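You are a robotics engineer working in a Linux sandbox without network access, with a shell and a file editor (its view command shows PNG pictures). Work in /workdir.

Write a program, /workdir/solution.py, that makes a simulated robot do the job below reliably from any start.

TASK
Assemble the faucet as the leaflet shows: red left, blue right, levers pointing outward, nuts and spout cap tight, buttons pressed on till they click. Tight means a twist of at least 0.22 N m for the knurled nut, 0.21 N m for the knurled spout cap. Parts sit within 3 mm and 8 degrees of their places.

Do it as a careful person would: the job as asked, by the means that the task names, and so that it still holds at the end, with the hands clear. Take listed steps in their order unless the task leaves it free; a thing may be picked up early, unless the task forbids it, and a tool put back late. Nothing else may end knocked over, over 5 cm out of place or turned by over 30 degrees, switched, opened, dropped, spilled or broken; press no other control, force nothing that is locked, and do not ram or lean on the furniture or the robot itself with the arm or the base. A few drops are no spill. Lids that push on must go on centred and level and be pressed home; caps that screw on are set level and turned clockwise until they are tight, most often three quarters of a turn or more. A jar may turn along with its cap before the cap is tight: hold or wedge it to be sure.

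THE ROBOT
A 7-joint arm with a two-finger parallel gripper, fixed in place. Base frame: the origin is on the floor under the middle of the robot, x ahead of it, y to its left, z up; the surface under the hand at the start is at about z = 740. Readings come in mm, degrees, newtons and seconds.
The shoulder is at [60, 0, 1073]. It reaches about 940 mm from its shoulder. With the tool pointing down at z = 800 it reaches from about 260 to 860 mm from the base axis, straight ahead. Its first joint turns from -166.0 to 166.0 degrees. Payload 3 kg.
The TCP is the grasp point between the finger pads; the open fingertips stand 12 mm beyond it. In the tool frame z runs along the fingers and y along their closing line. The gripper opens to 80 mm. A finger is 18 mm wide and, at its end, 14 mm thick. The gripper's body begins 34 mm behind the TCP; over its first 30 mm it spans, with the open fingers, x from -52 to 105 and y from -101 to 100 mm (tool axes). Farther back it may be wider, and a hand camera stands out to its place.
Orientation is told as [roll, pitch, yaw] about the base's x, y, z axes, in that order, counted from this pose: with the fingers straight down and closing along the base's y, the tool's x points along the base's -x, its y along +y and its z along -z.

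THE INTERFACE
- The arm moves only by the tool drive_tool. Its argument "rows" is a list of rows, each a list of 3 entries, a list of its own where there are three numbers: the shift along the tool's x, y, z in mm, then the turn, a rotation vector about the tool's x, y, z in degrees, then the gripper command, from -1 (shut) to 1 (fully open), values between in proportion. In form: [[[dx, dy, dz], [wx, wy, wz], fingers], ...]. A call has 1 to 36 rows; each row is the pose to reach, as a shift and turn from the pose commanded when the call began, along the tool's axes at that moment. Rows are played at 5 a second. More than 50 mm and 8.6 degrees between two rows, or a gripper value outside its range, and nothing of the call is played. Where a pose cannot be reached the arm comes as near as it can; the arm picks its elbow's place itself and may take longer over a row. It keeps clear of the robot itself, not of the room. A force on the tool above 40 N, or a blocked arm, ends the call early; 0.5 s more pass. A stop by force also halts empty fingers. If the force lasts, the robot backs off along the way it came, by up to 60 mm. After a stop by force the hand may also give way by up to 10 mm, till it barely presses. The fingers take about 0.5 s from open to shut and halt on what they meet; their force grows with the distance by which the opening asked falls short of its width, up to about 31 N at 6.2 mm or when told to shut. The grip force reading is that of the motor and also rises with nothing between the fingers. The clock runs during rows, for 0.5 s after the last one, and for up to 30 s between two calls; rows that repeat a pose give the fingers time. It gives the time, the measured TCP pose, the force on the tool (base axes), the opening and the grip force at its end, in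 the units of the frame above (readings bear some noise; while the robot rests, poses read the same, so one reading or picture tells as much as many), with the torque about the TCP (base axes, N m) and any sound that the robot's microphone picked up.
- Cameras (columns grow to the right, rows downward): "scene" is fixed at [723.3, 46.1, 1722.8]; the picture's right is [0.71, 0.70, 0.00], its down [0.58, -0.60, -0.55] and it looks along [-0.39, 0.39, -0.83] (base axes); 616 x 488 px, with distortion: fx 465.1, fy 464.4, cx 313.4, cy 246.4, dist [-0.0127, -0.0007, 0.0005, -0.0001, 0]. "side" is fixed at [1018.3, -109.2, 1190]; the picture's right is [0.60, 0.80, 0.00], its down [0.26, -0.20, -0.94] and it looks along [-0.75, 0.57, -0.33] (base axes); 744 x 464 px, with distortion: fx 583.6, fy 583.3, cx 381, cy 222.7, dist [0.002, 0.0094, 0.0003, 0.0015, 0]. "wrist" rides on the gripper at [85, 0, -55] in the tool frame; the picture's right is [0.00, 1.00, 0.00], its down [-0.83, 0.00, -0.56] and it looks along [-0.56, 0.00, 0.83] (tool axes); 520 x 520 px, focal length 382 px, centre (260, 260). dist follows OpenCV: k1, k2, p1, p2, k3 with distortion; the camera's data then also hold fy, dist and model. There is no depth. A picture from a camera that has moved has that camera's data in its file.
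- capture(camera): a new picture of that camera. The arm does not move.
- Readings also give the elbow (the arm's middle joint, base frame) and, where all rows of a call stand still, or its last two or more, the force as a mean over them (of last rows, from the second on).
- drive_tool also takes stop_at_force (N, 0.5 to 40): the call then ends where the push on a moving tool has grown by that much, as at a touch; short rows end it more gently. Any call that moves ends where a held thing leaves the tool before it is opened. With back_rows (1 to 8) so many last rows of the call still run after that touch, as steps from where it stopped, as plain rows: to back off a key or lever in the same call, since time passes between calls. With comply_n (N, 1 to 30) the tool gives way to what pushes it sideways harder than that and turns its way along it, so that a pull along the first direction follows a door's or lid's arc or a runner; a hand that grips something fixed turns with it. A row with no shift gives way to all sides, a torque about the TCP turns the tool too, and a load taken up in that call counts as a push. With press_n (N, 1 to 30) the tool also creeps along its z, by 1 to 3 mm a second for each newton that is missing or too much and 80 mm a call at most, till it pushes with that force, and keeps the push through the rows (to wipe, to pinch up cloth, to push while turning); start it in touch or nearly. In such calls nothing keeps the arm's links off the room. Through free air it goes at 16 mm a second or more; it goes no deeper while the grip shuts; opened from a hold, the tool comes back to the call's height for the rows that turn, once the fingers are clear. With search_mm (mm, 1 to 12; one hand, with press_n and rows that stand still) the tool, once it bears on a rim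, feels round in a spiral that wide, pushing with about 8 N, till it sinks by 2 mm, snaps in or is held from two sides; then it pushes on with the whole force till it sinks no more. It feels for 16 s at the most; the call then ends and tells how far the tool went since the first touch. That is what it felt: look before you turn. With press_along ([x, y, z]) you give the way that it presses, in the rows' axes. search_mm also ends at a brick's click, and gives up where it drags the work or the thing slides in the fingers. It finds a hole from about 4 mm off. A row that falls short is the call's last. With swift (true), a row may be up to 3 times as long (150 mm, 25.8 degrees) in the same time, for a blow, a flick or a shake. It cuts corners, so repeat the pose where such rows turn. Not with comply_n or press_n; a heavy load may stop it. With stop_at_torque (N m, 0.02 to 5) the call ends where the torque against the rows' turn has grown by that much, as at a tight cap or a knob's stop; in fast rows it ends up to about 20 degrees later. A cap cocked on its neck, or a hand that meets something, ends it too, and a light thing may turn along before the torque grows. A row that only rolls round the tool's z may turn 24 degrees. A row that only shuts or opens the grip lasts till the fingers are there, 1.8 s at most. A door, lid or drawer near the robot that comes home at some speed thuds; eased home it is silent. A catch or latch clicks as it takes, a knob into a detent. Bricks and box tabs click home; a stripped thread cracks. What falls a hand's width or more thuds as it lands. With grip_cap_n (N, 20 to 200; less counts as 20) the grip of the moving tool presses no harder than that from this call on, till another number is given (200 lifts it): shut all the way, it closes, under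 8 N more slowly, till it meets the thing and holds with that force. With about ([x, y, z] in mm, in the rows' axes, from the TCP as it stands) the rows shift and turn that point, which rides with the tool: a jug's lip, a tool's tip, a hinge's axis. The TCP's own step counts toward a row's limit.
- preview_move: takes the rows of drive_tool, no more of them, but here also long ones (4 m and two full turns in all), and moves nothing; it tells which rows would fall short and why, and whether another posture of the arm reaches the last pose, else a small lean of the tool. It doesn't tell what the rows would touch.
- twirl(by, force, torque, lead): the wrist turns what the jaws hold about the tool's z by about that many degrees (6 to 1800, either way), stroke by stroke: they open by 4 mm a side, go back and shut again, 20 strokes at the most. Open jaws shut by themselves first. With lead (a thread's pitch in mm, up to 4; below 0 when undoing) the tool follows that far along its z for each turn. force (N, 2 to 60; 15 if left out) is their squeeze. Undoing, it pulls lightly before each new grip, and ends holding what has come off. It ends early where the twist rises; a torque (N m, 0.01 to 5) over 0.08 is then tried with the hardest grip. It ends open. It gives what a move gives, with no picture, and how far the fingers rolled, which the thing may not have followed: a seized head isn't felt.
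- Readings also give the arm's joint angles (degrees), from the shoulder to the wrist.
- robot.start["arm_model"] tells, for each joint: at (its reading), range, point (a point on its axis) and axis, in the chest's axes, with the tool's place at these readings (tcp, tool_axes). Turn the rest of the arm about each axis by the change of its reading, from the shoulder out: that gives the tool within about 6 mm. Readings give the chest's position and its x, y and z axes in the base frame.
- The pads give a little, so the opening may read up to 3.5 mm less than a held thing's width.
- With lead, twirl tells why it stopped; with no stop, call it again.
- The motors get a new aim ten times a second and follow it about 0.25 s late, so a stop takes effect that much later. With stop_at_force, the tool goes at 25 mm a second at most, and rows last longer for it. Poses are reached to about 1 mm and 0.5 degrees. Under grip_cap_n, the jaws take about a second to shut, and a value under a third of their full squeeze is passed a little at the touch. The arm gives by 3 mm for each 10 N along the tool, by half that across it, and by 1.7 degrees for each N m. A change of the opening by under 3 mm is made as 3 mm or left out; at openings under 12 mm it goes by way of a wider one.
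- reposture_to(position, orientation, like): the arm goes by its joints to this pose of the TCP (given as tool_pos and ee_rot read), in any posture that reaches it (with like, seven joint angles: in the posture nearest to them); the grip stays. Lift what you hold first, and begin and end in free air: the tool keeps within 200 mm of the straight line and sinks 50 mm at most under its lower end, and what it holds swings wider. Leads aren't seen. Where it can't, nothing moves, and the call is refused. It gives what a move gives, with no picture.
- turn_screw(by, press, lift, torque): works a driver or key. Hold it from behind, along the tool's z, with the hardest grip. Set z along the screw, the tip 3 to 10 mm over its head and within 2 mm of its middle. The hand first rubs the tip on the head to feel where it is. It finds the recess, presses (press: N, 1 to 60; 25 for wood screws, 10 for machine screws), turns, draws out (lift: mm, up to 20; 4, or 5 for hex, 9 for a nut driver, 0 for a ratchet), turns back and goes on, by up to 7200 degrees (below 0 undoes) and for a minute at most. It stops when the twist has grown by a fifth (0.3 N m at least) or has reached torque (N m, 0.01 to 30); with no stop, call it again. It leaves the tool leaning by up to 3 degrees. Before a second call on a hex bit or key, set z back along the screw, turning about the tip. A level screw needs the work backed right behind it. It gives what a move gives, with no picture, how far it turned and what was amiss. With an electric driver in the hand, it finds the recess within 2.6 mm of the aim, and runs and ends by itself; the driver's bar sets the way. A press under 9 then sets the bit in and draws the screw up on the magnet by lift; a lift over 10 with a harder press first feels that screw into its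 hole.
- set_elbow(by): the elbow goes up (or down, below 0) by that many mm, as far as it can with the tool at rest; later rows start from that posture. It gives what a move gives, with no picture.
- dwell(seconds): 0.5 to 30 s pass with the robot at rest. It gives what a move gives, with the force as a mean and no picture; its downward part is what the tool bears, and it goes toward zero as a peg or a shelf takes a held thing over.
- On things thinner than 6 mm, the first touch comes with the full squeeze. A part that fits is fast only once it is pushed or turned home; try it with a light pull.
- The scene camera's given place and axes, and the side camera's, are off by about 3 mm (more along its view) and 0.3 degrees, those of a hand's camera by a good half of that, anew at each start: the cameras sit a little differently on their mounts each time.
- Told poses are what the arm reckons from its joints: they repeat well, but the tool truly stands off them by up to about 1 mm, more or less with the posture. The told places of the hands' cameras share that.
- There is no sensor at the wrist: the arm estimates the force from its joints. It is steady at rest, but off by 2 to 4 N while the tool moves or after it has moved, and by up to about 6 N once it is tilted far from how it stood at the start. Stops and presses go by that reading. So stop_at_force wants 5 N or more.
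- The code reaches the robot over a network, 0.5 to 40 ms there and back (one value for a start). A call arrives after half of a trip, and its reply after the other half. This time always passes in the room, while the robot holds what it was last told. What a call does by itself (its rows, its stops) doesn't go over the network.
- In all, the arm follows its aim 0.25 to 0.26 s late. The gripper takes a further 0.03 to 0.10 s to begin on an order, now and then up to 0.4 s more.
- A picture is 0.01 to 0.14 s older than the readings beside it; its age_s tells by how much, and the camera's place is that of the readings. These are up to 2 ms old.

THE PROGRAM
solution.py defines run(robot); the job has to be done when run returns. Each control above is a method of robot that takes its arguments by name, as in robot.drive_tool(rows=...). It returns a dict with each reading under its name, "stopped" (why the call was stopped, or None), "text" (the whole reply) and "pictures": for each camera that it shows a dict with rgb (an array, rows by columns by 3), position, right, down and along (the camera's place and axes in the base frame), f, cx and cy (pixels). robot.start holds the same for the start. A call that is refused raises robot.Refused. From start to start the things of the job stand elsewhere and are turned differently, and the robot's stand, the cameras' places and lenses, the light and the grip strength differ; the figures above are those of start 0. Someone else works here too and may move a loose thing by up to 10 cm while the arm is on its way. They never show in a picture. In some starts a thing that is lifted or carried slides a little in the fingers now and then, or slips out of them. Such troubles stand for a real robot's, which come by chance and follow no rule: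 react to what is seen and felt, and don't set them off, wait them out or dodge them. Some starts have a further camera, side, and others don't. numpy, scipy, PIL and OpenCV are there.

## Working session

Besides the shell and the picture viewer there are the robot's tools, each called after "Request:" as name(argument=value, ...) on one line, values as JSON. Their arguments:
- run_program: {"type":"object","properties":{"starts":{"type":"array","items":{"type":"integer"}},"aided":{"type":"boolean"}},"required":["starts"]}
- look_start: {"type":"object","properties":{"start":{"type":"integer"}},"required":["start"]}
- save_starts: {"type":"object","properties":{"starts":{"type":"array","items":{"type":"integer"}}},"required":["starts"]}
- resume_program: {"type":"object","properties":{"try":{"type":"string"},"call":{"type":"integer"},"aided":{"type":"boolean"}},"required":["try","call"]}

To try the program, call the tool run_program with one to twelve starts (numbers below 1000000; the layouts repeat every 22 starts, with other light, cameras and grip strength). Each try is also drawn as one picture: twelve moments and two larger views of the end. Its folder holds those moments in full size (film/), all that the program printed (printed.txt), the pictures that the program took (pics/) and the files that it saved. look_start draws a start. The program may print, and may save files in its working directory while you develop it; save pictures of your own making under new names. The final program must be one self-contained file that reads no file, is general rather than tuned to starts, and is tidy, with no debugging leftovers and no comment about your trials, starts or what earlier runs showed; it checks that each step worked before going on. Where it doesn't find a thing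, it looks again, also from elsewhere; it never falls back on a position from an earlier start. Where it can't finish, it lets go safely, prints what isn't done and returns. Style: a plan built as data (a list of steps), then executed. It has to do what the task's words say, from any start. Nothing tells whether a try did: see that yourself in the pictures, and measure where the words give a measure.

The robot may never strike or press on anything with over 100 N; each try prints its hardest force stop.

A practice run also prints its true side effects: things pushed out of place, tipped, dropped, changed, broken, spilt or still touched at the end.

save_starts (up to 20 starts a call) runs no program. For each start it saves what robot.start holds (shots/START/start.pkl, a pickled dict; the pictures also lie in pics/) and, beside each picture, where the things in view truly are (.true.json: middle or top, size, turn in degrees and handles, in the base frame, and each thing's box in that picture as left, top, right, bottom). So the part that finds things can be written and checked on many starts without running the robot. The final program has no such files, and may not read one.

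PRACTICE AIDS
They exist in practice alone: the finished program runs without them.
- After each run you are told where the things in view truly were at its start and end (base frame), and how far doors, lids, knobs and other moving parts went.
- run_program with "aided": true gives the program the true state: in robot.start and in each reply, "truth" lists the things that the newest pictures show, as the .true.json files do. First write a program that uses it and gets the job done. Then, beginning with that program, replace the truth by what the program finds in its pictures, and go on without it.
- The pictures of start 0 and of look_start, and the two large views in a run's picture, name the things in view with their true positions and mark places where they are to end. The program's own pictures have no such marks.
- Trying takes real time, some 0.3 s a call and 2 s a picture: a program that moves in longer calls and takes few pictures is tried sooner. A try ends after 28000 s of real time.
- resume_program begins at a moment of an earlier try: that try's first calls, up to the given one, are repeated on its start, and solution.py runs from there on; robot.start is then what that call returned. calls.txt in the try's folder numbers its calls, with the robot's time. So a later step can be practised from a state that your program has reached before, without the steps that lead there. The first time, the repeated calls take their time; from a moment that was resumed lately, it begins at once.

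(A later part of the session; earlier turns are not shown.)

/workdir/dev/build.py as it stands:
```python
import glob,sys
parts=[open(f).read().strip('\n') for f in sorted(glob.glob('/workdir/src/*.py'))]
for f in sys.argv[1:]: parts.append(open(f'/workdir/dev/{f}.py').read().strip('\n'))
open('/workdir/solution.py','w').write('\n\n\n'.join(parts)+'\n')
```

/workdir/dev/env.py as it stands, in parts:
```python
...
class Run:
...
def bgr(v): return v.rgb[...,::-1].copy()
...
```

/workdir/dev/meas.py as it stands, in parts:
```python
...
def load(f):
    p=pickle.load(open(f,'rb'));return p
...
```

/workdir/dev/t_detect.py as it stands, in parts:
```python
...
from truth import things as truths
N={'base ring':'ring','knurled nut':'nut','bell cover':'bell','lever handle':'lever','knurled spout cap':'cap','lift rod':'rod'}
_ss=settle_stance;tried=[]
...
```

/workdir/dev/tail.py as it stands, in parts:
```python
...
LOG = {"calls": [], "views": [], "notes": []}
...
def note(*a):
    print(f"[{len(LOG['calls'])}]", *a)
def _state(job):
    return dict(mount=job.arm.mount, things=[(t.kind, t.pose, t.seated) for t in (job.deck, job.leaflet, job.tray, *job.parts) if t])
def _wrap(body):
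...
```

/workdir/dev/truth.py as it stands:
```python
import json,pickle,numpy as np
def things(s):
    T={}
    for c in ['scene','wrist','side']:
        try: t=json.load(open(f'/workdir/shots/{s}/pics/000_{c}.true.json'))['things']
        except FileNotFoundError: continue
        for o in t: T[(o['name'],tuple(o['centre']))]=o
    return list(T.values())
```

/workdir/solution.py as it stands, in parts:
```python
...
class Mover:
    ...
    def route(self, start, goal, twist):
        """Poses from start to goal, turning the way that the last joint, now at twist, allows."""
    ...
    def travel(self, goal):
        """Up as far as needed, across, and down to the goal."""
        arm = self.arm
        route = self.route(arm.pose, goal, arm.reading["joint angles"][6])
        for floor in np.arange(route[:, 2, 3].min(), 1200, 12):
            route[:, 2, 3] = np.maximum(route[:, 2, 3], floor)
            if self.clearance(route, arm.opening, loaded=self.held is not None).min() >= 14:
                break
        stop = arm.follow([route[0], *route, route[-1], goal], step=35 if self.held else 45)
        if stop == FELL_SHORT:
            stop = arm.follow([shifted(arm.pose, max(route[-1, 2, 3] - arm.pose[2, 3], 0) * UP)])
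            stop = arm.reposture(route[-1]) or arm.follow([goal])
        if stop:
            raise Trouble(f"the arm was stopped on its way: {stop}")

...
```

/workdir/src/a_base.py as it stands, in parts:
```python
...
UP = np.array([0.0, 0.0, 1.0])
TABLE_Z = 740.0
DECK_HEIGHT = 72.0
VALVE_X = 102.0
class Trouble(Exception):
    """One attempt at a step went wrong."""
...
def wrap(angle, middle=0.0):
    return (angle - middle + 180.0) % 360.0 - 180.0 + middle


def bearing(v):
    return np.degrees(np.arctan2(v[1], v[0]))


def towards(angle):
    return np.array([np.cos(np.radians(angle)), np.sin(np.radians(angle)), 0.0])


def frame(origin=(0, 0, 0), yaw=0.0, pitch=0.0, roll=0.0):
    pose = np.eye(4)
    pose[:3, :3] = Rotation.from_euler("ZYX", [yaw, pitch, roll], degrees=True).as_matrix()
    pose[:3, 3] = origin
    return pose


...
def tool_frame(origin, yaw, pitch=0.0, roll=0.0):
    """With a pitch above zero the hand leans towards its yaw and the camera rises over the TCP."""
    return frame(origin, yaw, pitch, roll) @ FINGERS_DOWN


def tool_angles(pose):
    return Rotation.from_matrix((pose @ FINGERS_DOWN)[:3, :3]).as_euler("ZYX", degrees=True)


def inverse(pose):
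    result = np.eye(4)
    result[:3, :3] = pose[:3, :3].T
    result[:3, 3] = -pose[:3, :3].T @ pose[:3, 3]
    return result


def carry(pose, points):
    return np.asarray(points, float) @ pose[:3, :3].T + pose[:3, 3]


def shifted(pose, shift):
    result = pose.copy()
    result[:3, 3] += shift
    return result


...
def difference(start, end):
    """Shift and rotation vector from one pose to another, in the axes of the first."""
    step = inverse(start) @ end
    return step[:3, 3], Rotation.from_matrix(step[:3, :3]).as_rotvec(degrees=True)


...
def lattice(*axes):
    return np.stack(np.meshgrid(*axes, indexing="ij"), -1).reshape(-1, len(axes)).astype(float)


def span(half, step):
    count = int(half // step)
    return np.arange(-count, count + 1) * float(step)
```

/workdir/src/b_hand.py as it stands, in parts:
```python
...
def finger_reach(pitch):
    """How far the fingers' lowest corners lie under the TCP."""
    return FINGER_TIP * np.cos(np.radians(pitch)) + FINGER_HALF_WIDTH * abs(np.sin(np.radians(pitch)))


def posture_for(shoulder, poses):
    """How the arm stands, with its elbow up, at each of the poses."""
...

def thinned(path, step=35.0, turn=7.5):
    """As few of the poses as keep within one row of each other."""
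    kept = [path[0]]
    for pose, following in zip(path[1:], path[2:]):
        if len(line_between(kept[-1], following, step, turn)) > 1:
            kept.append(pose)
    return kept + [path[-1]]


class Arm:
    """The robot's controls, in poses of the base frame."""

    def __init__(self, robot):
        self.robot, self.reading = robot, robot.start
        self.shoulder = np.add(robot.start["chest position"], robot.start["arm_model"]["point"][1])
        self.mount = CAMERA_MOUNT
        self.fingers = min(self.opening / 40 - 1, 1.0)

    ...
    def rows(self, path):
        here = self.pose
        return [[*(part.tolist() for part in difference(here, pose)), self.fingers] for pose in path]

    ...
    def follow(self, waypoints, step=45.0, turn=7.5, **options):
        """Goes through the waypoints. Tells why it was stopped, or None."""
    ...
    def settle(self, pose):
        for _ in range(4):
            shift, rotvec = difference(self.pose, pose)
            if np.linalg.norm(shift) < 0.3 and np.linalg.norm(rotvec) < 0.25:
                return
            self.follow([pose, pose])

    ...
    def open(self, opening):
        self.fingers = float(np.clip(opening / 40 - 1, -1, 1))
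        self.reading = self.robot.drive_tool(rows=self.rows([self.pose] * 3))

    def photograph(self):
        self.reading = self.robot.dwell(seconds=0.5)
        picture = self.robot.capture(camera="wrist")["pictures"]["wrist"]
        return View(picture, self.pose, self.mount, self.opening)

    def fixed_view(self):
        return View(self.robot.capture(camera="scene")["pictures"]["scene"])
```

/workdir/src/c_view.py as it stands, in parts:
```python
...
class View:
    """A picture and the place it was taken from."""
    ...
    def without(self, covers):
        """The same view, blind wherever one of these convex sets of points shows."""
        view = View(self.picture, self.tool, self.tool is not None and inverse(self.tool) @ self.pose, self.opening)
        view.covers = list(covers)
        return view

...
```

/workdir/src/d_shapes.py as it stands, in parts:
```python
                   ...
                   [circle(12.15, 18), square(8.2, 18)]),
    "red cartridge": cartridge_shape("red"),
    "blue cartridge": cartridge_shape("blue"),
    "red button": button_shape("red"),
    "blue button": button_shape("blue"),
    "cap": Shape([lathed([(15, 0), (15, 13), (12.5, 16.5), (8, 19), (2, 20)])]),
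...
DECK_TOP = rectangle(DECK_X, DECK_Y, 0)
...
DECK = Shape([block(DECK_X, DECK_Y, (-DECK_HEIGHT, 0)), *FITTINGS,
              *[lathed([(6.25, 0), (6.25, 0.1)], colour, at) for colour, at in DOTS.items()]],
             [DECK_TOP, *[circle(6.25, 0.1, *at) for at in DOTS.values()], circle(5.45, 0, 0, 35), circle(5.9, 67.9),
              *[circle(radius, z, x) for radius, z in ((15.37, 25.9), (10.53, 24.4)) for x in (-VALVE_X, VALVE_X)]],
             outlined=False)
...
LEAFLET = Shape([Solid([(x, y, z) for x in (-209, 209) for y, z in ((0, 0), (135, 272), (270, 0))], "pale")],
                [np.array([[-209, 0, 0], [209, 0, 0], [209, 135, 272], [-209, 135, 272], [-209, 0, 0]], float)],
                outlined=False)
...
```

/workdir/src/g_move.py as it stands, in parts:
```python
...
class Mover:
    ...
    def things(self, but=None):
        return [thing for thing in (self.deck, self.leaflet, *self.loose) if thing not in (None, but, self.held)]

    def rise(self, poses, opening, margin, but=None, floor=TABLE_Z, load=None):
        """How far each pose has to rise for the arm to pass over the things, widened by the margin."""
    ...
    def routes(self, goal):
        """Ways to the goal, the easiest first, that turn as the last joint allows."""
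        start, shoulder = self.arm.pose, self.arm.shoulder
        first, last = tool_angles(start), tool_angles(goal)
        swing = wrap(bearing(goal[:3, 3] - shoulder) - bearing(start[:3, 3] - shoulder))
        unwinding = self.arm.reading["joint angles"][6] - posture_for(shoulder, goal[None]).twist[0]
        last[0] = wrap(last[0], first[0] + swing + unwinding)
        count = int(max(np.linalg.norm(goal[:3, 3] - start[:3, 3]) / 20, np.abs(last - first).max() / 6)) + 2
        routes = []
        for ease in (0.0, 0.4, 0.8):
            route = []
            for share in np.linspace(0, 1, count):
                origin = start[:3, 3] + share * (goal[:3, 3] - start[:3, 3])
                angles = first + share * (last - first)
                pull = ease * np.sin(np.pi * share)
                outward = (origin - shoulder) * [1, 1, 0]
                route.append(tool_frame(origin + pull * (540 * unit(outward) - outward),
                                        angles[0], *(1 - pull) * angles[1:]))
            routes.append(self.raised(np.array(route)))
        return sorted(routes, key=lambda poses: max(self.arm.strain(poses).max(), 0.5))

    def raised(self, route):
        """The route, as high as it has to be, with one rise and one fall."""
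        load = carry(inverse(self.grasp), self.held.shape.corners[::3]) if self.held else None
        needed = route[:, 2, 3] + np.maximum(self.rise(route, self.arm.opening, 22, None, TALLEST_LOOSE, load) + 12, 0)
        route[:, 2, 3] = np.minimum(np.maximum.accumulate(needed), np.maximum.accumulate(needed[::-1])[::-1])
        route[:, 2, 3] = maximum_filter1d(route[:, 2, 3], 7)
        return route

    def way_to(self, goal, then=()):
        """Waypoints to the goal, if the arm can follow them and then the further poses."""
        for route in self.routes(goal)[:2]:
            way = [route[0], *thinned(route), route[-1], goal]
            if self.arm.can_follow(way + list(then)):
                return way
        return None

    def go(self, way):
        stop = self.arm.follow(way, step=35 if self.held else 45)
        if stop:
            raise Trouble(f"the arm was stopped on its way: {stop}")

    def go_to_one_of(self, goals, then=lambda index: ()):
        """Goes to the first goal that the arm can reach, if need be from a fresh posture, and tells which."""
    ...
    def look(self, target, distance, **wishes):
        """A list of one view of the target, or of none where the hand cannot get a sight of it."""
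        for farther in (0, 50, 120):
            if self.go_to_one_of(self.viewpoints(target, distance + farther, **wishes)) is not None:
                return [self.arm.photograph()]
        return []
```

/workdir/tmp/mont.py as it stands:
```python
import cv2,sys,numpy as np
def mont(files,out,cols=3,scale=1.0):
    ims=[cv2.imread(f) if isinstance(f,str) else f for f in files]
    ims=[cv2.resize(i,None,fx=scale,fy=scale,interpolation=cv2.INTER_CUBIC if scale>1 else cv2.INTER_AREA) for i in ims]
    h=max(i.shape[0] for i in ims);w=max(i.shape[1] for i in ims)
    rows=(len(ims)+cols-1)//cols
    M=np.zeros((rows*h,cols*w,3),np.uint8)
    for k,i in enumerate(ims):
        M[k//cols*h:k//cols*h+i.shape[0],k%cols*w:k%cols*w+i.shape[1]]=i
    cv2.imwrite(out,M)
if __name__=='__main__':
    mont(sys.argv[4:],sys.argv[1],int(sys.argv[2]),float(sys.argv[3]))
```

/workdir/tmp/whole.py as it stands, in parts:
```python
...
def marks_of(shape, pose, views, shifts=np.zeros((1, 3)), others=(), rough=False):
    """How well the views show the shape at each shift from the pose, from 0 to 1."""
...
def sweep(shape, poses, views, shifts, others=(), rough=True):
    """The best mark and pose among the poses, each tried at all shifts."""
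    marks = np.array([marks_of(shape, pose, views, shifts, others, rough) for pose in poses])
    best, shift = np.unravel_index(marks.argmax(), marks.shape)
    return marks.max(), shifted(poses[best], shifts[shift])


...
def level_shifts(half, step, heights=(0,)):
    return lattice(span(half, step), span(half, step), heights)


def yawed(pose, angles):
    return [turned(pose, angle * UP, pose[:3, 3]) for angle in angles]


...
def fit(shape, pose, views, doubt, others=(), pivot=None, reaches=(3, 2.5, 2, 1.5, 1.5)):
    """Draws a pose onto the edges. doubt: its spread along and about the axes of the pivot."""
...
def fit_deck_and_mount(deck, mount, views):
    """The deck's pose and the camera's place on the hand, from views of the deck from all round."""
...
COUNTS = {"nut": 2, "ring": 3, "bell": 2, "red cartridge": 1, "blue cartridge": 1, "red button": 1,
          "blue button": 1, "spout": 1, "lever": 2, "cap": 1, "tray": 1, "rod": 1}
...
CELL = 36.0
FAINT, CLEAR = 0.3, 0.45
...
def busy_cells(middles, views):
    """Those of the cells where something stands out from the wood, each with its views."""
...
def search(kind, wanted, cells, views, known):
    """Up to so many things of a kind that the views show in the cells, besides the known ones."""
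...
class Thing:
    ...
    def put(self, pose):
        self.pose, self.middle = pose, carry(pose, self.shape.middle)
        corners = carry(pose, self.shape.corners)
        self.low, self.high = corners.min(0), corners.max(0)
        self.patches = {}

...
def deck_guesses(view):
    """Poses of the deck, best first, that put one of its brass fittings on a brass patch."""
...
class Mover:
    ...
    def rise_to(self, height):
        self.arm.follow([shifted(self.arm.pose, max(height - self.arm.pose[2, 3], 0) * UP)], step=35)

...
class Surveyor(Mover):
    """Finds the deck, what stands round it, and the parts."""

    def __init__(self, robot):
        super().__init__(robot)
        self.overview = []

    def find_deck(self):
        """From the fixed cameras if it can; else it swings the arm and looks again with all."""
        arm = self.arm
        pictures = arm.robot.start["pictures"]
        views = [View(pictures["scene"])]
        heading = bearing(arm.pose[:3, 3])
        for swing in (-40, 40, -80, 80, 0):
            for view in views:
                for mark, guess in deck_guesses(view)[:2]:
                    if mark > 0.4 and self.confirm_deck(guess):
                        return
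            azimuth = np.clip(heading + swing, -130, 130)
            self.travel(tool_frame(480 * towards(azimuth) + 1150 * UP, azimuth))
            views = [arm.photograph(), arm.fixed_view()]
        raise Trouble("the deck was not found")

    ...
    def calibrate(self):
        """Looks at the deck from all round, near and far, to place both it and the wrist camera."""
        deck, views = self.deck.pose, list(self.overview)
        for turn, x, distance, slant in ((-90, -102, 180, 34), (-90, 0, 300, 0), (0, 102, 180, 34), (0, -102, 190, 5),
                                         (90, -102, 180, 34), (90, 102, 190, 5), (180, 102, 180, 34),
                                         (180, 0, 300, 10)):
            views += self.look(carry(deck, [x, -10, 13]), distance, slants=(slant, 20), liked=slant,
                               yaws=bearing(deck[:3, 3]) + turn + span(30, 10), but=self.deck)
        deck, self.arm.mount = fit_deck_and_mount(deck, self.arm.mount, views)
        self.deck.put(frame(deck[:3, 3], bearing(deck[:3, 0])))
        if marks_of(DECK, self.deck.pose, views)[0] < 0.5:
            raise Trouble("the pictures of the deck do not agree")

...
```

```bash
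cd /workdir; python3 - <<'E'
import re
def sub(f,a,b):
    s=open(f).read(); assert a in s,(f,a); open(f,'w').write(s.replace(a,b))
s=open('src/b_hand.py').read();i=s.index('def thinned');j=s.index('class Arm:');open('src/b_hand.py','w').write(s[:i]+s[j:])
sub('src/g_move.py','[route[0], *thinned(route), route[-1], goal]','[route[0], *route, route[-1], goal]')
sub('src/g_move.py','start[:3, 3]) / 20,','start[:3, 3]) / 32,')
sub('src/g_move.py','maximum_filter1d(route[:, 2, 3], 7)','maximum_filter1d(route[:, 2, 3], 5)')
sub('src/g_move.py',"step=35 if self.held else 45)","step=36 if self.held else 45)")
E
cat > src/h_survey.py <<'E'
class Surveyor(Mover):
    """Finds the deck, what stands round it, and the parts."""

    def find_deck(self):
        """From the fixed camera if it can; else it swings the arm and looks again, with the hand's too."""
        arm = self.arm
        views = [View(arm.robot.start["pictures"]["scene"])]
        heading = bearing(arm.pose[:3, 3])
        for swing in (-40, 40, -80, 80, 0):
            for view in views:
                for mark, guess in deck_guesses(view)[:2]:
                    if mark > 0.4 and self.confirm_deck(guess):
                        return
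            azimuth = np.clip(heading + swing, -110, 110)
            self.go_to_one_of([tool_frame(480 * towards(azimuth) + 1150 * UP, azimuth)])
            views = [arm.photograph(), arm.fixed_view()]
        raise Trouble("the deck was not found")

    def confirm_deck(self, guess):
        views = self.look(guess[:3, 3], 400)
        mark, pose = sweep(DECK, yawed(guess, span(4, 1)), views, level_shifts(30, 1.5))
        if mark >= 0.3:
            self.deck = Thing("deck", fit(DECK, pose, views, [3, 3, 0, 0, 0, 1]))
        return mark >= 0.3

    def find_leaflet(self):
        for attempt in range(3):
            views = [self.arm.fixed_view()]
            mark, pose = find_leaflet(self.deck.pose, views)
            if mark < 0.35:
                views = self.look(carry(self.deck.pose, [100 * (attempt - 1), 220, 0]), 480, liked=20)
                mark, pose = find_leaflet(self.deck.pose, views)
            if mark >= 0.35:
                self.leaflet = Thing("leaflet", pose)
                return

    def calibrate(self):
        """Looks at the deck from all round, near and far, to place both it and the wrist camera."""
        deck, views = self.deck.pose, []
        for turn, x, distance, slant in ((-90, -102, 180, 34), (-90, 0, 300, 0), (0, 102, 180, 34), (0, -102, 190, 5),
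                                         (90, -102, 180, 34), (90, 102, 190, 5), (180, 102, 180, 34),
                                         (180, 0, 300, 10)):
            views += self.look(carry(deck, [x, -10, 13]), distance, slants=(slant, 20), liked=slant,
                               yaws=bearing(deck[:3, 3]) + turn + span(30, 10), but=self.deck)
        deck, self.arm.mount = fit_deck_and_mount(deck, self.arm.mount, views)
        self.deck.put(frame(deck[:3, 3], bearing(deck[:3, 0])))
        if marks_of(DECK, self.deck.pose, views)[0] < 0.5:
            raise Trouble("the pictures of the deck do not agree")

    def missing(self):
        counts = {kind: count - sum(thing.kind == kind for thing in self.loose) for kind, count in COUNTS.items()}
        return {kind: count for kind, count in counts.items() if count > 0}

    def find_missing(self, views, middles):
        """Searches the table round the middles for the things that are not accounted for."""
        covers = [carry(self.deck.pose, DECK_TOP)]
        covers += [carry(self.leaflet.pose, LEAFLET.corners)] if self.leaflet else []
        cells = busy_cells(middles, [view.without(covers) for view in views])
        for kind, count in self.missing().items():
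            self.loose += search(kind, count, cells, views, self.things())

    def survey(self):
        """Looks over the whole table, and once more from other places if something is missing."""
        views = []
        for front, back, first in ((-150, 130, 450), (-90, 80, 360)):
            row = np.arange(-first, first + 1, 180)
            for x, y in [(x, front) for x in row] + [(x, back) for x in row[::-1]]:
                views += self.look(carry(self.deck.pose, [x, y, -DECK_HEIGHT]), 400, slants=(0, 12, 24, 36, 48))
            self.find_missing(views, carry(self.deck.pose, lattice(span(650, CELL), span(360, CELL), [-DECK_HEIGHT])))
            if not self.missing():
                return

    def hunt(self, part, spot):
        """Forgets where the part was and looks for it round the spot, then everywhere."""
        self.loose.remove(part)
        before, views = list(self.loose), []
        spot = spot * [1, 1, 0] + TABLE_Z * UP
        for turn in (-60, 60):
            views += self.look(spot, 330, yaws=bearing(spot) + turn + span(50, 10), liked=12)
        self.find_missing(views, spot + level_shifts(150, CELL))
        if part.kind in self.missing():
            self.survey()
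        for thing in self.loose:
            if thing.kind == part.kind and thing not in before:
                return thing
        raise Trouble(f"the {part.kind} was not found")

    def recognise(self, part, views):
        """Whether the views show the part at about its place. If so its pose is bettered."""
        others = self.things(part)
        angles = span(9, 3) if part.stance.doubt[5] and part.stance.doubt[3] < 1 else [0]
        _, pose = sweep(part.shape, yawed(part.pose, angles), views, level_shifts(6, 0.75), others)
        pose = fit(part.shape, pose, views, part.stance.doubt, others, reaches=(6, 4, 3, 2, 1.5, 1.5))
        mark = marks_of(part.shape, pose, views, others=others)[0]
        if mark >= FAINT:
            part.put(pose)
        return mark >= FAINT
E
cat > src/i_grasp.py <<'E'
# ------------------------------------------------------------------------------------- grasping

# Where a part is held: the TCP in its frame (x, z), the lowest height for the fingers, the hand's
# yaws there, the width between the pads, and the turns that leave the part looking the same.
Hold = namedtuple("Hold", "x z foot yaws width turns")
ROUND = range(0, 360, 10)
HOLDS = {
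    "ring": Hold(0, 4.5, 0, [0], 54, ROUND),
    "nut": Hold(0, 20, 0, [0], 41, ROUND),
    "bell": Hold(0, 27, 0, [0], 48.5, ROUND),
    "lever": Hold(0, 16, 0, [0, 180, 20, -20, 160, -160], 27, [0]),
    "spout": Hold(31, 33, 0, [0, 180], 17, [0]),
    "cap": Hold(0, 15, 0, [0], 30, ROUND),
    "rod": Hold(0, 82, 69, [0], 14, ROUND),
    **{f"{colour} cartridge": Hold(0, 66, 51.5, [0, 90], 8, [0, 180]) for colour in ("red", "blue")},
    **{f"{colour} button": Hold(0, 6, 0, [0], 19, ROUND) for colour in ("red", "blue")},
}
PITCHES = (0, 10, 20, 30, 40, 46, 55, 66, -10, -20, -30, -45)
SLACK = 14.0

Grip = namedtuple("Grip", "cost tool grasp")


def grips_on(part):
    """For each way to hold the part, the hand's pose and grasp at each of the part's turns."""
    hold = HOLDS[part.kind]
    for yaw, pitch in lattice(hold.yaws, PITCHES):
        grasp = tool_frame((hold.x, 0, max(hold.z, hold.foot + 1.5 + finger_reach(pitch))), yaw, pitch)
        grips = []
        for turn in hold.turns:
            tool = part.pose @ frame(yaw=turn) @ grasp
            heading, lean, roll = tool_angles(tool)
            lift = max(part.low[2] + 1.5 + finger_reach(lean) - tool[2, 3], 0)
            if abs(roll) < (6 if hold.turns is ROUND else 36) and lift < 9:
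                level = tool_frame(tool[:3, 3] + lift * UP, heading, lean)
                cost = abs(pitch) / 70 + abs(wrap(2 * yaw)) / 200 * (hold.x == 0 and len(hold.turns) == 1)
                grips.append(Grip(cost, level, grasp @ frame(lift * level[2, :3])))
        if grips:
            yield grips
E
cat > src/j_handle.py <<'E'
class Handler(Surveyor):
    """Picks parts up and sets them down."""

    def effort(self, poses, opening, but=None, drop=0.0):
        """What it costs to stand at each pose, or up to drop above it, and how far above that is."""
        lifts = np.maximum(self.rise(poses, opening, 3, but), 0)
        poses = np.array([shifted(pose, min(lift, drop) * UP) for pose, lift in zip(poses, lifts)])
        strain = self.arm.strain(poses)
        cramped = sum(self.rise(poses, opening, margin, but) > 6 for margin in (7, 13))
        return np.where((lifts > drop) | (strain > 0.9), np.inf, 3 * strain + 0.4 * cramped + 0.04 * lifts), lifts

    def releases(self, part, grasp, goals, drop):
        """Costs and poses of the hand for letting go of the part at or just over a goal, the easiest first."""
        tools = np.array([goal @ frame(yaw=turn) @ grasp for goal in goals for turn in HOLDS[part.kind].turns])
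        costs, lifts = self.effort(tools, HOLDS[part.kind].width + 10, part, drop)
        return [(costs[k], shifted(tools[k], lifts[k] * UP)) for k in np.argsort(costs) if np.isfinite(costs[k])]

    def grips_for(self, part, goals, drop):
        """The grips with which the part can be both taken and put at a goal, the easiest first."""
        found = []
        for grips in grips_on(part):
            tools = np.array([grip.tool for grip in grips])
            costs = self.effort(tools, HOLDS[part.kind].width + SLACK, part)[0]
            twists = posture_for(self.arm.shoulder, tools).twist
            costs += abs(twists - self.arm.reading["joint angles"][6]) / 600
            best = [k for k in np.argsort(costs)[:3] if np.isfinite(costs[k])]
            for cost, _ in self.releases(part, grips[best[0]].grasp, goals, drop)[:1] if best else ():
                found += [grips[k]._replace(cost=grips[k].cost + costs[k] + cost) for k in best]
        return sorted(found, key=lambda grip: grip.cost)

    def inspect(self, part):
        """The part, looked at from close by, or found anew if it is no longer there."""
        for _ in range(3):
            views = self.look(part.middle, 170, liked=18, but=part)
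            if not views or self.recognise(part, views):
                return part, views
            part = self.hunt(part, part.middle)
        raise Trouble(f"the {part.kind} is not where it seemed to be")

    def pick(self, part, views, grips):
        arm, width = self.arm, HOLDS[part.kind].width
        arm.open(width + SLACK)
        hovers = [shifted(grip.tool, max(part.high[2] + 30 - grip.tool[2, 3], 42) * UP) for grip in grips]
        index = self.go_to_one_of(hovers, lambda index: [grips[index].tool])
        if index is None:
            raise Trouble(f"the arm cannot reach the {part.kind}")
        grip, before = grips[index], part.pose
        close = arm.photograph()
        if not self.recognise(part, [close]):
            raise Trouble(f"the {part.kind} is gone from under the hand")
        part.put(fit(part.shape, part.pose, [close, *views], part.stance.doubt, self.things(part)))
        grip = min((other for grips in grips_on(part) for other in grips),
                   key=lambda other: np.linalg.norm(np.append(*difference(grip.tool, other.tool))))
        arm.settle(shifted(grip.tool, (max(part.high[2] - grip.tool[2, 3], -5) + 18) * UP))
        stop = arm.follow([grip.tool], step=4, stop_at_force=8)
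        if stop and arm.pose[2, 3] > grip.tool[2, 3] + 2:
            raise Trouble(f"the fingers met something on their way down to the {part.kind}")
        if not stop:
            arm.settle(grip.tool)
        arm.open(0)
        if not self.holds(width):
            raise Trouble(f"the fingers shut to {arm.opening:.0f} mm at the {part.kind}")
        self.held, self.grasp = part, grip.grasp @ frame(yaw=0)
        self.go([shifted(arm.pose, 20 * UP), shifted(arm.pose, 50 * UP)])

    def holds(self, width):
        return -4 < self.arm.opening - width < 2.5

    def check_grasp(self):
        """Sees how the part really sits in the fingers."""
        part, view = self.held, self.arm.photograph()
        tool = view.tool
        if not self.holds(HOLDS[part.kind].width):
            raise Trouble(f"the {part.kind} has left the fingers")
        nominal = tool @ inverse(self.grasp)
        doubt = (1.5, 0.4, 1.5, 0.3, 3, 0.3)
        pose = fit(part.shape, nominal, [view], doubt, pivot=tool, reaches=(8, 6, 4, 3, 2, 2))
        mark = marks_of(part.shape, pose, [view])[0]
        self.grasp = inverse(pose) @ tool
        return mark

    def let_go(self):
        arm, part = self.arm, self.held
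        part.put(arm.pose @ inverse(self.grasp))
        arm.open(HOLDS[part.kind].width + 10)
        self.held = None
        self.go([shifted(arm.pose, 12 * UP), shifted(arm.pose, 45 * UP)])

    def bring(self, goals, entry, drop):
        """Takes the held part to just above the height of entry. Gives the hand's pose for letting go."""
        part = self.held
        releases = [pose for _, pose in self.releases(part, self.grasp, goals, drop)[:4]]
        hovers = [shifted(pose, (entry + 12 - carry(pose @ inverse(self.grasp), part.shape.corners)[:, 2].min()) * UP)
                  for pose in releases]
        index = self.go_to_one_of(hovers, lambda index: [releases[index]])
        if index is None:
            raise Trouble(f"the {part.kind} cannot be put in its place as it is held")
        meant = releases[index] @ inverse(self.grasp)
        self.check_grasp()
        release = meant @ self.grasp
        self.arm.settle(shifted(release, (hovers[index][2, 3] - releases[index][2, 3] - 8) * UP))
        return release

    def lower(self, release):
        """Goes down to the pose, by feel. Tells how far above it the hand was held up."""
        stop = self.arm.follow([shifted(release, -0.5 * UP)], step=3, stop_at_force=7)
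        return self.arm.pose[2, 3] - release[2, 3] if stop else 0.0
E
cat > src/k_job.py <<'E'
# ------------------------------------------------------------------------------------- the job

# A part's place in the deck's frame: x, y and yaw; the heights of its underside where it comes onto
# what carries it, where it rests, and where it ends once it is fastened; and how it is fastened.
Step = namedtuple("Step", "name kind x y yaw entry rest home fasten")
LEFT, RIGHT = -VALVE_X, VALVE_X
PLAN = [
    Step("left base ring", "ring", LEFT, 0, 0, 26, 0, 0, None),
    Step("middle base ring", "ring", 0, 0, 0, 68, 0, 0, None),
    Step("right base ring", "ring", RIGHT, 0, 0, 26, 0, 0, None),
    Step("red cartridge", "red cartridge", LEFT, 0, 90, 26, 2, 2, None),
    Step("blue cartridge", "blue cartridge", RIGHT, 0, 90, 26, 2, 2, None),
    Step("left nut", "nut", LEFT, 0, 0, 82, 20, 16, "wind"),
    Step("right nut", "nut", RIGHT, 0, 0, 82, 20, 16, "wind"),
    Step("left bell cover", "bell", LEFT, 0, 0, 82, 9, 9, None),
    Step("right bell cover", "bell", RIGHT, 0, 0, 82, 9, 9, None),
    Step("left lever", "lever", LEFT, 0, 180, 82, 56, 56, None),
    Step("right lever", "lever", RIGHT, 0, 0, 82, 56, 56, None),
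    Step("red button", "red button", LEFT, 0, 0, 82, 76, 74.5, "press"),
    Step("blue button", "blue button", RIGHT, 0, 0, 82, 76, 74.5, "press"),
    Step("spout", "spout", 0, 0, -90, 68, 9, 9, None),
    Step("spout cap", "cap", 0, 0, 0, 68, 61, 55, "twirl"),
    Step("lift rod", "rod", 0, 35, 0, 50, -20, -20, None),
]


class Fitter(Handler):
    """Carries out the steps of the plan."""

    def seat(self, step, height):
        return self.deck.pose @ frame((step.x, step.y, height), step.yaw)

    def fetch(self, step):
        seat, drop = self.seat(step, step.rest), float(np.clip(step.entry - step.rest - 20, 0.5, 25))
        parts = [part for part in self.loose if part.kind == step.kind and not part.seated]
        part = min(parts, key=lambda part: np.linalg.norm(part.middle - seat[:3, 3]))
        part, views = self.inspect(part)
        grips = self.grips_for(part, [seat], drop)
        if not grips:
            raise Trouble("no grip")
        self.pick(part, views, grips[:4])
        release = self.bring([seat], self.seat(step, step.entry)[2, 3], drop)
        left = self.lower(release)
        note(step.name, "left", round(left, 1), "pitch", tool_angles(release)[1].round(), "drop", (release @ inverse(self.grasp))[2, 3] - seat[2, 3])
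        if step.fasten == "press":
            self.arm.push(10)
        if step.fasten == "twirl":
            self.twirl()
        self.let_go()
        part.put(seat)
        part.seated = True
        if step.fasten == "wind":
            self.wind(part, step)
        part.put(self.seat(step, step.home))
        self.look(part.middle, 150, slants=(34, 45), liked=40, but=part)

    def twirl(self):
        for _ in range(4):
            stop = self.arm.twirl(by=1200, force=15, torque=0.35, lead=1.5)
            if stop and "torque" in stop:
                return

    def wind(self, part, step):
        arm, centre = self.arm, self.seat(step, 31)[:3, 3]
        poses = np.array([tool_frame(centre, yaw, 40) for yaw in range(720, 0, -10)])
        costs = self.effort(poses, 55, part)[0]
        twists = posture_for(arm.shoulder, poses).twist
        for length in (11, 9, 7, 5):
            sums = [costs[k:k + length].mean() + 9 * (np.ptp(twists[k:k + length]) > 200) for k in range(36)]
            if min(sums) < 2:
                break
        arc = poses[np.argmin(sums):][:length]
        arm.open(55)
        self.go_to_one_of([shifted(arc[0], 60 * UP)], lambda _: arc)
        arm.settle(shifted(arc[0], 25 * UP))
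        arm.follow([arc[0]], step=4, stop_at_force=8)
        tight = 0
        for stroke in range(25):
            arm.settle(arc[0])
            arm.open(0)
            stop = arm.follow(arc[1:], turn=3.4 if not tight else 1.5, stop_at_torque=0.3)
            t1 = arm.reading["torque"]; turned_by = wrap(tool_angles(arc[0])[0] - tool_angles(arm.pose)[0])
            arm.open(55)
            if stop: note("stroke", stroke, length, round(turned_by), t1, arm.reading["torque"])
            tight = tight + 1 if stop else 0
            if tight == 2:
                break
            arm.follow(arc[:max(int(round(turned_by / 10)), 1)][::-1])
        self.go([shifted(arm.pose, 60 * UP)])
E
cat >> src/b_hand.py <<'E'


    def push(self, force, **options):
        """Presses straight down."""
        down = (-self.pose[2, :3]).tolist()
        self.reading = self.robot.drive_tool(rows=self.rows([self.pose] * 8), press_n=force, press_along=down, **options)

    def twirl(self, **options):
        self.reading = self.robot.twirl(**options)
        self.fingers = min(self.opening / 40 - 1, 1.0)
        return self.reading["stopped"]
E
python3 - <<'E'
s=open('/workdir/src/b_hand.py').read().replace('["scene"])\n\n\n    def push','["scene"])\n\n    def push');open('/workdir/src/b_hand.py','w').write(s)
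s=open('/workdir/dev/tail.py').read().replace("(job.deck, job.leaflet, job.tray, *job.parts)","(job.deck, job.leaflet, *job.loose)");open('/workdir/dev/tail.py','w').write(s)
E
cat > tmp/t.py <<'E'
exec(open('/workdir/dev/env.py').read())
from truth import things as truths
N={'base ring':'ring','knurled nut':'nut','bell cover':'bell','lever handle':'lever','knurled spout cap':'cap','lift rod':'rod','parts board':'tray'}
for s in (0,3,5,12):
  for o in truths(s):
    if o['name'] in('parts board','leaflet','spout','blue cartridge','lever handle') or o['name'] not in N and 'button' not in o['name'] and 'cart' not in o['name']: print(s,{k:v for k,v in o.items() if k!='box'})
print(json.load(open('/workdir/shots/0/pics/000_scene.true.json')).keys())
for n in ('011_start5','012_start47'):
  r=Run(n);print(r.start%22)
  for k,p in pickle.load(open(r.dir+'/found.pkl','rb')):
    if k in('deck','leaflet','tray','spout','rod','blue cartridge','lever'): print(k,p[:3,3],angles(p))
E
OMP_NUM_THREADS=1 python3 tmp/t.py | cut -c1-200
```

```text
0 {'name': 'lever handle', 'centre': [-48.0, 782.0, 749.0], 'size': [72.0, 27.0, 18.0], 'yaw': 156.0, 'tilt': 0, 'foot_top_z': [740.0, 758.0]}
0 {'name': 'blue cartridge', 'centre': [419.0, 392.0, 780.0], 'size': [20.0, 30.0, 80.0], 'yaw': 164.0, 'tilt': 0, 'foot_top_z': [740.0, 820.0]}
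0 {'name': 'lever handle', 'centre': [-209.0, 621.0, 749.0], 'size': [72.0, 27.0, 18.0], 'yaw': -16.0, 'tilt': 0, 'foot_top_z': [740.0, 758.0]}
0 {'name': 'spout', 'centre': [678.0, 468.0, 765.0], 'size': [41.0, 159.0, 64.0], 'yaw': 168.0, 'tilt': 19, 'foot_top_z': [709.0, 821.0]}
3 {'name': 'lever handle', 'centre': [75.0, 643.0, 749.0], 'size': [72.0, 27.0, 18.0], 'yaw': -6.0, 'tilt': 0, 'foot_top_z': [740.0, 758.0]}
3 {'name': 'blue cartridge', 'centre': [656.0, 292.0, 786.0], 'size': [20.0, 30.0, 80.0], 'yaw': 109.0, 'tilt': 0, 'foot_top_z': [746.0, 826.0]}
3 {'name': 'lever handle', 'centre': [490.0, 630.0, 749.0], 'size': [72.0, 27.0, 18.0], 'yaw': 59.0, 'tilt': 0, 'foot_top_z': [740.0, 758.0]}
3 {'name': 'spout', 'centre': [808.0, 169.0, 765.0], 'size': [41.0, 159.0, 64.0], 'yaw': 85.0, 'tilt': 19, 'foot_top_z': [709.0, 821.0]}
5 {'name': 'lever handle', 'centre': [128.0, 567.0, 749.0], 'size': [72.0, 27.0, 18.0], 'yaw': 42.0, 'tilt': 0, 'foot_top_z': [740.0, 758.0]}
5 {'name': 'blue cartridge', 'centre': [343.0, 293.0, 780.0], 'size': [20.0, 30.0, 80.0], 'yaw': -47.0, 'tilt': 0, 'foot_top_z': [740.0, 820.0]}
5 {'name': 'lever handle', 'centre': [149.0, 730.0, 749.0], 'size': [72.0, 27.0, 18.0], 'yaw': -125.0, 'tilt': 0, 'foot_top_z': [740.0, 758.0]}
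5 {'name': 'spout', 'centre': [622.0, 156.0, 777.0], 'size': [41.0, 159.0, 64.0], 'yaw': -53.0, 'tilt': 2, 'foot_top_z': [742.0, 812.0]}
12 {'name': 'lever handle', 'centre': [380.0, 354.0, 749.0], 'size': [72.0, 27.0, 18.0], 'yaw': 26.0, 'tilt': 0, 'foot_top_z': [740.0, 758.0]}
12 {'name': 'blue cartridge', 'centre': [550.0, 163.0, 750.0], 'size': [20.0, 30.0, 80.0], 'yaw': 126.0, 'tilt': 90, 'foot_top_z': [735.0, 765.0]}
12 {'name': 'lever handle', 'centre': [325.0, 501.0, 749.0], 'size': [72.0, 27.0, 18.0], 'yaw': 147.0, 'tilt': 0, 'foot_top_z': [740.0, 758.0]}
12 {'name': 'spout', 'centre': [720.0, 158.0, 777.0], 'size': [41.0, 159.0, 64.0], 'yaw': -44.0, 'tilt': 2, 'foot_top_z': [742.0, 812.0]}
dict_keys(['time_s', 'things'])
5
deck [414.13 413.47 811.93] [-45.09   0.     0.  ]
leaflet [595.62 497.25 740.  ] [-47.99   0.     0.  ]
blue cartridge [343.5  293.36 739.81] [42.24 -0.08  0.04]
spout [653.06 178.5  746.24] [-143.21    2.02    0.19]
lever [162.75 748.33 739.89] [-124.99    0.      0.  ]
lever [111.57 552.53 739.91] [41.89  0.    0.  ]
rod [555.58 227.17 745.87] [ 0.   -0.08 -0.66]
3
deck [413.85 484.2  812.34] [-45.05   0.     0.  ]
leaflet [524.42 700.8  740.  ] [-46.29   0.     0.  ]
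blue cartridge [655.18 291.93 746.75] [19.91  0.3   0.07]
spout [762.56 173.07 746.49] [-5.   19.04  0.76]
lever [ 53.82 644.71 740.32] [-6.52  0.    0.  ]
lever [479.37 610.11 740.46] [59.01  0.    0.  ]
tray [630.07 328.62 740.34] [-42.45   0.     0.  ]
rod [631.17 328.51 746.2 ] [-0.    0.32 -0.48]
```

```bash
cd /workdir; cat >> dev/tail.py <<'E'
LOG["marks"] = []; LOG["states"] = {}
def _spy(cls, name, tell):
    f = getattr(cls, name)
    def g(self, *a, **k):
        before = tell(self, None, None, *a)
        r = f(self, *a, **k); tell(self, before, r, *a); return r
    setattr(cls, name, g)
def _grasp(self, before, r):
    if before is None: return self.grasp
    d = difference(inverse(before), inverse(self.grasp)); rot = inverse(before)[:3, :3]
    LOG["marks"].append(("grasp", len(LOG["calls"]), self.held.kind, before, self.grasp, r))
    tcp = carry(inverse(self.grasp) @ before, [0, 0, 0])
    note("  in hand", round(r, 2), tcp.round(1), (rot @ d[1]).round(1))
_spy(Handler, "check_grasp", _grasp)
def _rec(self, before, r, part, views):
    if before is None: return part.pose
    LOG["marks"].append(("recognise", len(LOG["calls"]), part.kind, before, part.pose, r))
    m = marks_of(part.shape, part.pose, views, others=self.things(part))[0]; d = part.pose[:3, 3] - before[:3, 3]
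    if m < 0.45 or np.linalg.norm(d) > 2: note("  saw", part.kind, round(m, 2), d.round(1))
_spy(Surveyor, "recognise", _rec)
E
cat > dev/x_job.py <<'E'
def body(robot):
    j = Fitter(robot)
    j.find_deck(); j.find_leaflet(); j.calibrate(); LOG["calib"] = len(LOG["views"])
    j.survey(); LOG["state"] = _state(j); LOG["survey"] = len(LOG["views"])
    note("missing", j.missing())
    for step in PLAN:
        LOG["states"][len(LOG["calls"])] = (step.name, _state(j))
        for attempt in range(2):
            try:
                j.fetch(step); break
            except Trouble as e:
                note(step.name, "TROUBLE", e)
                if j.held: return
                j.arm.open(70); j.rise_to(900)
        else: return
run = _wrap(body)
E
python3 dev/build.py tail x_job; python3 -m pyflakes solution.py 2>/dev/null | head; python3 -c "exec(open('solution.py').read())"
```

```text
(no output)
```

Request:
run_program(starts=[0,1], aided=true)

```text
start 0: the program ran to its end; ended at 148 s after 106 calls; force stops 0; side effects: none; picture: runs/013_start0/film.png
truly, at the start (base frame, mm): base ring middle [44.0, 546.0, 744.0], turned -155.0 degrees; base ring middle [-256.0, 505.0, 744.0], turned -137.0 degrees; base ring middle [-53.0, 342.0, 744.0], turned 155.0 degrees; red cartridge middle [282.0, 609.0, 780.0], turned 83.0 degrees; bell cover middle [205.0, 631.0, 763.0], turned 21.0 degrees; lever handle middle [-48.0, 782.0, 749.0], turned 156.0 degrees; blue cartridge middle [419.0, 392.0, 780.0], turned 164.0 degrees; bell cover middle [-61.0, 577.0, 763.0], turned -72.0 degrees; lever handle middle [-209.0, 621.0, 749.0], turned -16.0 degrees; spout middle [678.0, 468.0, 765.0], turned 168.0 degrees; lift rod middle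 [514.0, 519.0, 790.0], turned 19.0 degrees; knurled nut middle [82.0, 418.0, 750.0], turned -52.0 degrees; red button middle [342.0, 320.0, 746.0], turned -151.0 degrees; knurled nut middle [-23.0, 431.0, 750.0], turned -47.0 degrees; blue button middle [523.0, 401.0, 746.0], turned 30.0 degrees; knurled spout cap middle [579.0, 408.0, 750.0], turned 14.0 degrees
truly, at the end (base frame, mm): base ring middle [45.0, 545.0, 744.0], turned -157.0 degrees; base ring middle [-256.0, 505.0, 744.0], turned -137.0 degrees; base ring middle [-53.0, 342.0, 744.0], turned 155.0 degrees; red cartridge middle [282.0, 609.0, 780.0], turned 83.0 degrees; bell cover middle [205.0, 631.0, 763.0], turned 21.0 degrees; lever handle middle [-48.0, 782.0, 749.0], turned 156.0 degrees; blue cartridge middle [419.0, 392.0, 780.0], turned 164.0 degrees; bell cover middle [-61.0, 577.0, 763.0], turned -72.0 degrees; lever handle middle [-209.0, 621.0, 749.0], turned -16.0 degrees; spout middle [678.0, 468.0, 765.0], turned 168.0 degrees; lift rod middle [514.0, 519.0, 790.0], turned 19.0 degrees; knurled nut middle [82.0, 418.0, 750.0], turned -52.0 degrees; red button middle [342.0, 320.0, 746.0], turned -151.0 degrees; knurled nut middle [-23.0, 431.0, 750.0], turned -47.0 degrees; blue button middle [523.0, 401.0, 746.0], turned 30.0 degrees; knurled spout cap middle [579.0, 408.0, 750.0], turned 14.0 degrees
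[86] missing {}
   [106] drive_tool: stopped in row 2: the held thing left the tool; the commanded pose is  heard=None pos=[44.2, 546.5, 807.4] F=[0.1, 1.1, -1.4] op=9.6
[106] left base ring TROUBLE the arm was stopped on its way: stopped in row 2: the held thing left the tool; the commanded pose is now the measured one
real 99 cpu 36 calls 106 pics 23

start 1: the program ran to its end; ended at 1126 s after 841 calls; force stops 0; side effects: none; picture: runs/013_start1/film.png
truly, at the start (base frame, mm): base ring middle [5.0, 739.0, 744.0], turned 137.0 degrees; base ring middle [-38.0, 634.0, 744.0], turned 53.0 degrees; base ring middle [235.0, 666.0, 744.0], turned 59.0 degrees; red cartridge middle [563.0, 411.0, 780.0], turned -170.0 degrees; bell cover middle [352.0, 649.0, 763.0], turned 100.0 degrees; lever handle middle [118.0, 736.0, 749.0], turned -54.0 degrees; blue cartridge middle [378.0, 302.0, 780.0], turned 79.0 degrees; bell cover middle [444.0, 524.0, 763.0], turned -124.0 degrees; lever handle middle [257.0, 815.0, 749.0], turned 149.0 degrees; spout middle [753.0, 174.0, 765.0], turned 146.0 degrees; lift rod middle [598.0, 315.0, 790.0], turned -46.0 degrees; knurled nut middle [248.0, 395.0, 750.0], turned -128.0 degrees; red button middle [436.0, 204.0, 746.0], turned -109.0 degrees; knurled nut middle [168.0, 561.0, 750.0], turned 159.0 degrees; blue button middle [543.0, 91.0, 746.0], turned -123.0 degrees; knurled spout cap middle [676.0, 64.0, 750.0], turned 93.0 degrees
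truly, at the end (base frame, mm): base ring middle [450.0, 376.0, 816.0], turned -68.0 degrees; base ring middle [379.0, 449.0, 816.0], turned 46.0 degrees; base ring middle [306.0, 521.0, 816.0], turned -105.0 degrees; red cartridge middle [306.0, 521.0, 854.0], turned 135.0 degrees; bell cover middle [307.0, 521.0, 844.0], turned 95.0 degrees; lever handle middle [291.0, 537.0, 877.0], turned 135.0 degrees; blue cartridge middle [451.0, 377.0, 854.0], turned 135.0 degrees; lever handle middle [257.0, 815.0, 749.0], turned 149.0 degrees; spout middle [753.0, 174.0, 765.0], turned 146.0 degrees; lift rod middle [598.0, 315.0, 790.0], turned -46.0 degrees; knurled nut middle [306.0, 521.0, 838.0], turned -125.0 degrees; red button middle [436.0, 204.0, 746.0], turned -109.0 degrees; knurled nut middle [450.0, 377.0, 838.0], turned 152.0 degrees; blue button middle [543.0, 91.0, 746.0], turned -123.0 degrees; knurled spout cap middle [676.0, 64.0, 750.0], turned 93.0 degrees; leaflet middle [534.0, 691.0, 873.0], turned -47.0 degrees
[85] missing {}
[110]   in hand 0.73 [0.1 0.1 0.8] [-0.1  0.7 -0.1]
[115] left base ring left 0.0 pitch 9.0 drop 0.0
[141]   in hand 0.71 [ 0.3  0.1 -0.7] [0.  0.6 0. ]
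[146] middle base ring left 0.0 pitch 9.0 drop 21.143592116159084
[177]   in hand 0.78 [ 0.3 -0.  -1.1] [ 0.2  0.2 -0. ]
[182] right base ring left 0.0 pitch -10.0 drop 0.0
[208]   in hand 0.65 [ 0.1 -0.1  0. ] [-0.2 -0.9  0. ]
[213] red cartridge left 0.0 pitch 1.0 drop 0.0
[244]   in hand 0.66 [0.2 0.  0.6] [-0.1 -0.5 -0. ]
[249] blue cartridge left 0.0 pitch 21.0 drop -1.1368683772161603e-13
[277]   in hand 0.74 [-0.1 -0.   0. ] [-0.1  0.4 -0.1]
[282] left nut left 0.0 pitch 20.0 drop 9.186449809835494
[514]   in hand 0.68 [-0.5  0.1  0.5] [0.1 0.6 0. ]
[519] right nut left 0.0 pitch 9.0 drop 8.80858150763936
[750]   in hand 0.63 [-0.6  0.1  1.6] [-0.1  1.5 -0. ]
[755] left bell cover left 0.0 pitch -1.0 drop 13.49998623022907
[781]   in hand 0.71 [-0.7  0.2  0.6] [0.1 1.5 0. ]
[787] right bell cover left 0.0 pitch 29.0 drop 11.122109799665964
[817]   in hand 0.6 [-1.1 -0.1  0. ] [-0.1  0.6  0.2]
   [822] drive_tool: stopped in row 11: the force on the tool changed by as much as was ask heard=None pos=[307.2, 521.2, 884.9] F=[-0.7, 0.5, -1.0] op=26.2
[822] left lever left -0.3 pitch 29.0 drop 0.0
[833] right lever TROUBLE no grip
[839] right lever TROUBLE no grip
real 701 cpu 43 calls 841 pics 59
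```

```bash
cd /workdir; cat >> dev/env.py <<'E'
def calls(r,a,b):
    for k in range(a-1,min(b,len(r.calls))):
        n,kw,e=r.calls[k]
        if n in('capture','preview_move'): print(k+1,n,e.get('would fall short','')[:120]);continue
        o={x:(np.round(v,2).tolist() if x=='press_along' else v) for x,v in kw.items() if x!='rows'}
        print(k+1,n[:5],len(kw.get('rows',[])),o or '',e['clock'],e['tool_pos'],e['ee_rot'],'F',e['force'],'T',e['torque'],e['opening'],e['grip_force'],(e['stopped'] or '')[:40],e.get('heard') or '')
E
cat > tmp/t.py <<'E'
exec(open('/workdir/dev/env.py').read())
r=Run('013_start0');calls(r,96,106)
r1=Run('013_start1')
for k in range(283,500):
    n,kw,e=r1.calls[k]
    if 'stop_at_torque' in kw:
        p=r1.calls[k-1][2];q=r1.calls[k+1][2]
        print(k+1,len(kw['rows']),e['ee_rot'][2],p['torque'][2],e['torque'][2],q['torque'][2],e['opening'],e['grip_force'],e['force'])
mont([bgr(r.view(k)) for k in (21,22)],'tmp/a.png',2)
E
OMP_NUM_THREADS=1 python3 tmp/t.py | cut -c1-220
```

```text
96 drive 2  137.7 [44.1, 546.3, 769.4] [0.0, 19.8, 150.3] F [1.1, -0.4, -0.7] T [0.01, -0.05, -0.08] 68.0 0.2  
97 drive 2  138.6 [44.3, 546.4, 769.6] [0.0, 19.8, 149.8] F [1.2, -0.2, -0.8] T [-0.03, -0.05, -0.08] 68.0 0.0  
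98 drive 2  139.5 [44.2, 546.4, 769.5] [0.2, 20.3, 149.9] F [0.9, 0.3, -1.1] T [-0.09, -0.08, -0.04] 68.0 0.0  
99 drive 2  140.4 [44.1, 548.0, 769.8] [0.0, 19.8, 150.3] F [1.3, -0.5, -1.7] T [0.0, -0.08, 0.01] 68.0 0.1  
100 drive 4 {'stop_at_force': 8} 141.8 [44.3, 545.6, 757.0] [-0.2, 20.2, 149.9] F [1.4, 0.2, -0.1] T [-0.05, 0.01, -0.07] 68.0 0.1  
101 drive 2  142.7 [44.4, 547.0, 756.8] [-0.2, 20.2, 149.9] F [1.0, -0.6, -1.1] T [0.02, -0.16, -0.07] 68.0 0.2  
102 drive 2  143.6 [44.2, 547.0, 755.9] [0.2, 19.6, 150.1] F [1.0, -0.3, -0.9] T [0.07, -0.12, -0.08] 68.0 0.2  
103 drive 2  144.5 [43.7, 546.3, 756.9] [-0.2, 20.2, 149.9] F [1.5, 0.0, -1.2] T [-0.01, -0.08, -0.13] 68.0 0.1  
104 drive 2  145.4 [44.3, 547.1, 756.7] [0.4, 20.1, 150.1] F [1.1, -0.7, -1.3] T [-0.02, -0.16, -0.05] 68.0 0.1  
105 drive 3  146.8 [44.4, 547.0, 756.5] [0.4, 20.1, 150.1] F [1.2, -0.9, -1.0] T [0.0, -0.13, -0.06] 52.5 31.4  
106 drive 2  147.8 [44.2, 546.5, 807.4] [0.2, 19.9, 150.1] F [0.1, 1.1, -1.4] T [-0.2, -0.13, -0.18] 9.6 0.0 stopped in row 2: the held thing left th 
298 12 -39.7 0.2 -0.06 -0.04 40.5 27.3 [0.0, 2.4, 0.2]
306 12 -39.7 0.14 -0.02 0.01 40.5 26.7 [0.4, 4.7, -1.5]
314 12 -40.1 0.24 -0.07 -0.06 39.6 26.9 [1.2, 1.9, -0.7]
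321 12 -40.0 0.18 0.06 -0.06 40.5 27.4 [-3.2, 1.6, -1.9]
329 12 -40.1 0.07 0.12 0.08 40.7 26.9 [-0.2, 6.2, -1.0]
337 12 -40.1 0.08 -0.05 -0.06 39.6 26.9 [-2.8, 3.9, -0.3]
345 13 -39.7 0.13 0.1 0.02 40.5 27.5 [-2.6, 3.7, -1.3]
353 12 -40.2 0.23 0.01 0.02 40.5 27.1 [-0.4, 2.9, -1.3]
361 13 -40.2 0.17 0.05 0.0 39.3 27.3 [-3.4, 3.4, -2.0]
369 12 -40.3 0.21 -0.02 -0.03 40.5 26.9 [1.8, 5.9, -1.9]
377 13 -40.0 0.13 0.14 0.1 40.5 26.9 [1.3, 4.8, -2.0]
385 12 -40.2 0.14 0.07 0.14 39.3 26.7 [-0.7, 5.5, -2.0]
393 12 -39.7 0.15 0.01 0.1 40.5 26.9 [-1.8, 3.3, -2.1]
401 12 -39.9 0.3 0.09 0.2 40.5 26.6 [3.3, 1.0, -5.8]
409 12 -40.2 0.22 0.16 0.25 39.3 26.6 [1.2, 3.2, -1.1]
416 13 -39.9 0.24 0.01 0.05 40.5 27.0 [0.5, 3.5, -1.6]
424 13 -40.0 0.18 0.07 0.12 40.2 26.8 [0.6, 3.6, -0.7]
429 12 -40.2 0.1 -0.03 -0.02 39.6 26.9 [1.4, 2.8, -3.1]
437 13 -39.8 0.19 0.15 0.14 40.5 27.2 [-2.4, 7.0, -2.6]
445 13 -40.1 0.16 -0.02 -0.04 40.2 27.3 [-0.2, 2.5, -1.9]
453 12 -39.7 0.29 0.13 0.06 39.6 26.9 [0.5, 0.4, -1.9]
461 12 -39.6 0.08 -0.03 -0.01 40.5 27.2 [-3.1, 2.0, 0.3]
466 12 -40.3 0.05 0.13 0.1 40.5 26.9 [0.8, 6.8, -1.6]
474 12 -39.8 0.21 0.0 -0.07 39.3 26.8 [1.4, 1.8, -2.0]
482 12 -40.3 0.21 0.04 0.08 40.5 26.7 [-5.0, 3.7, -1.9]
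```

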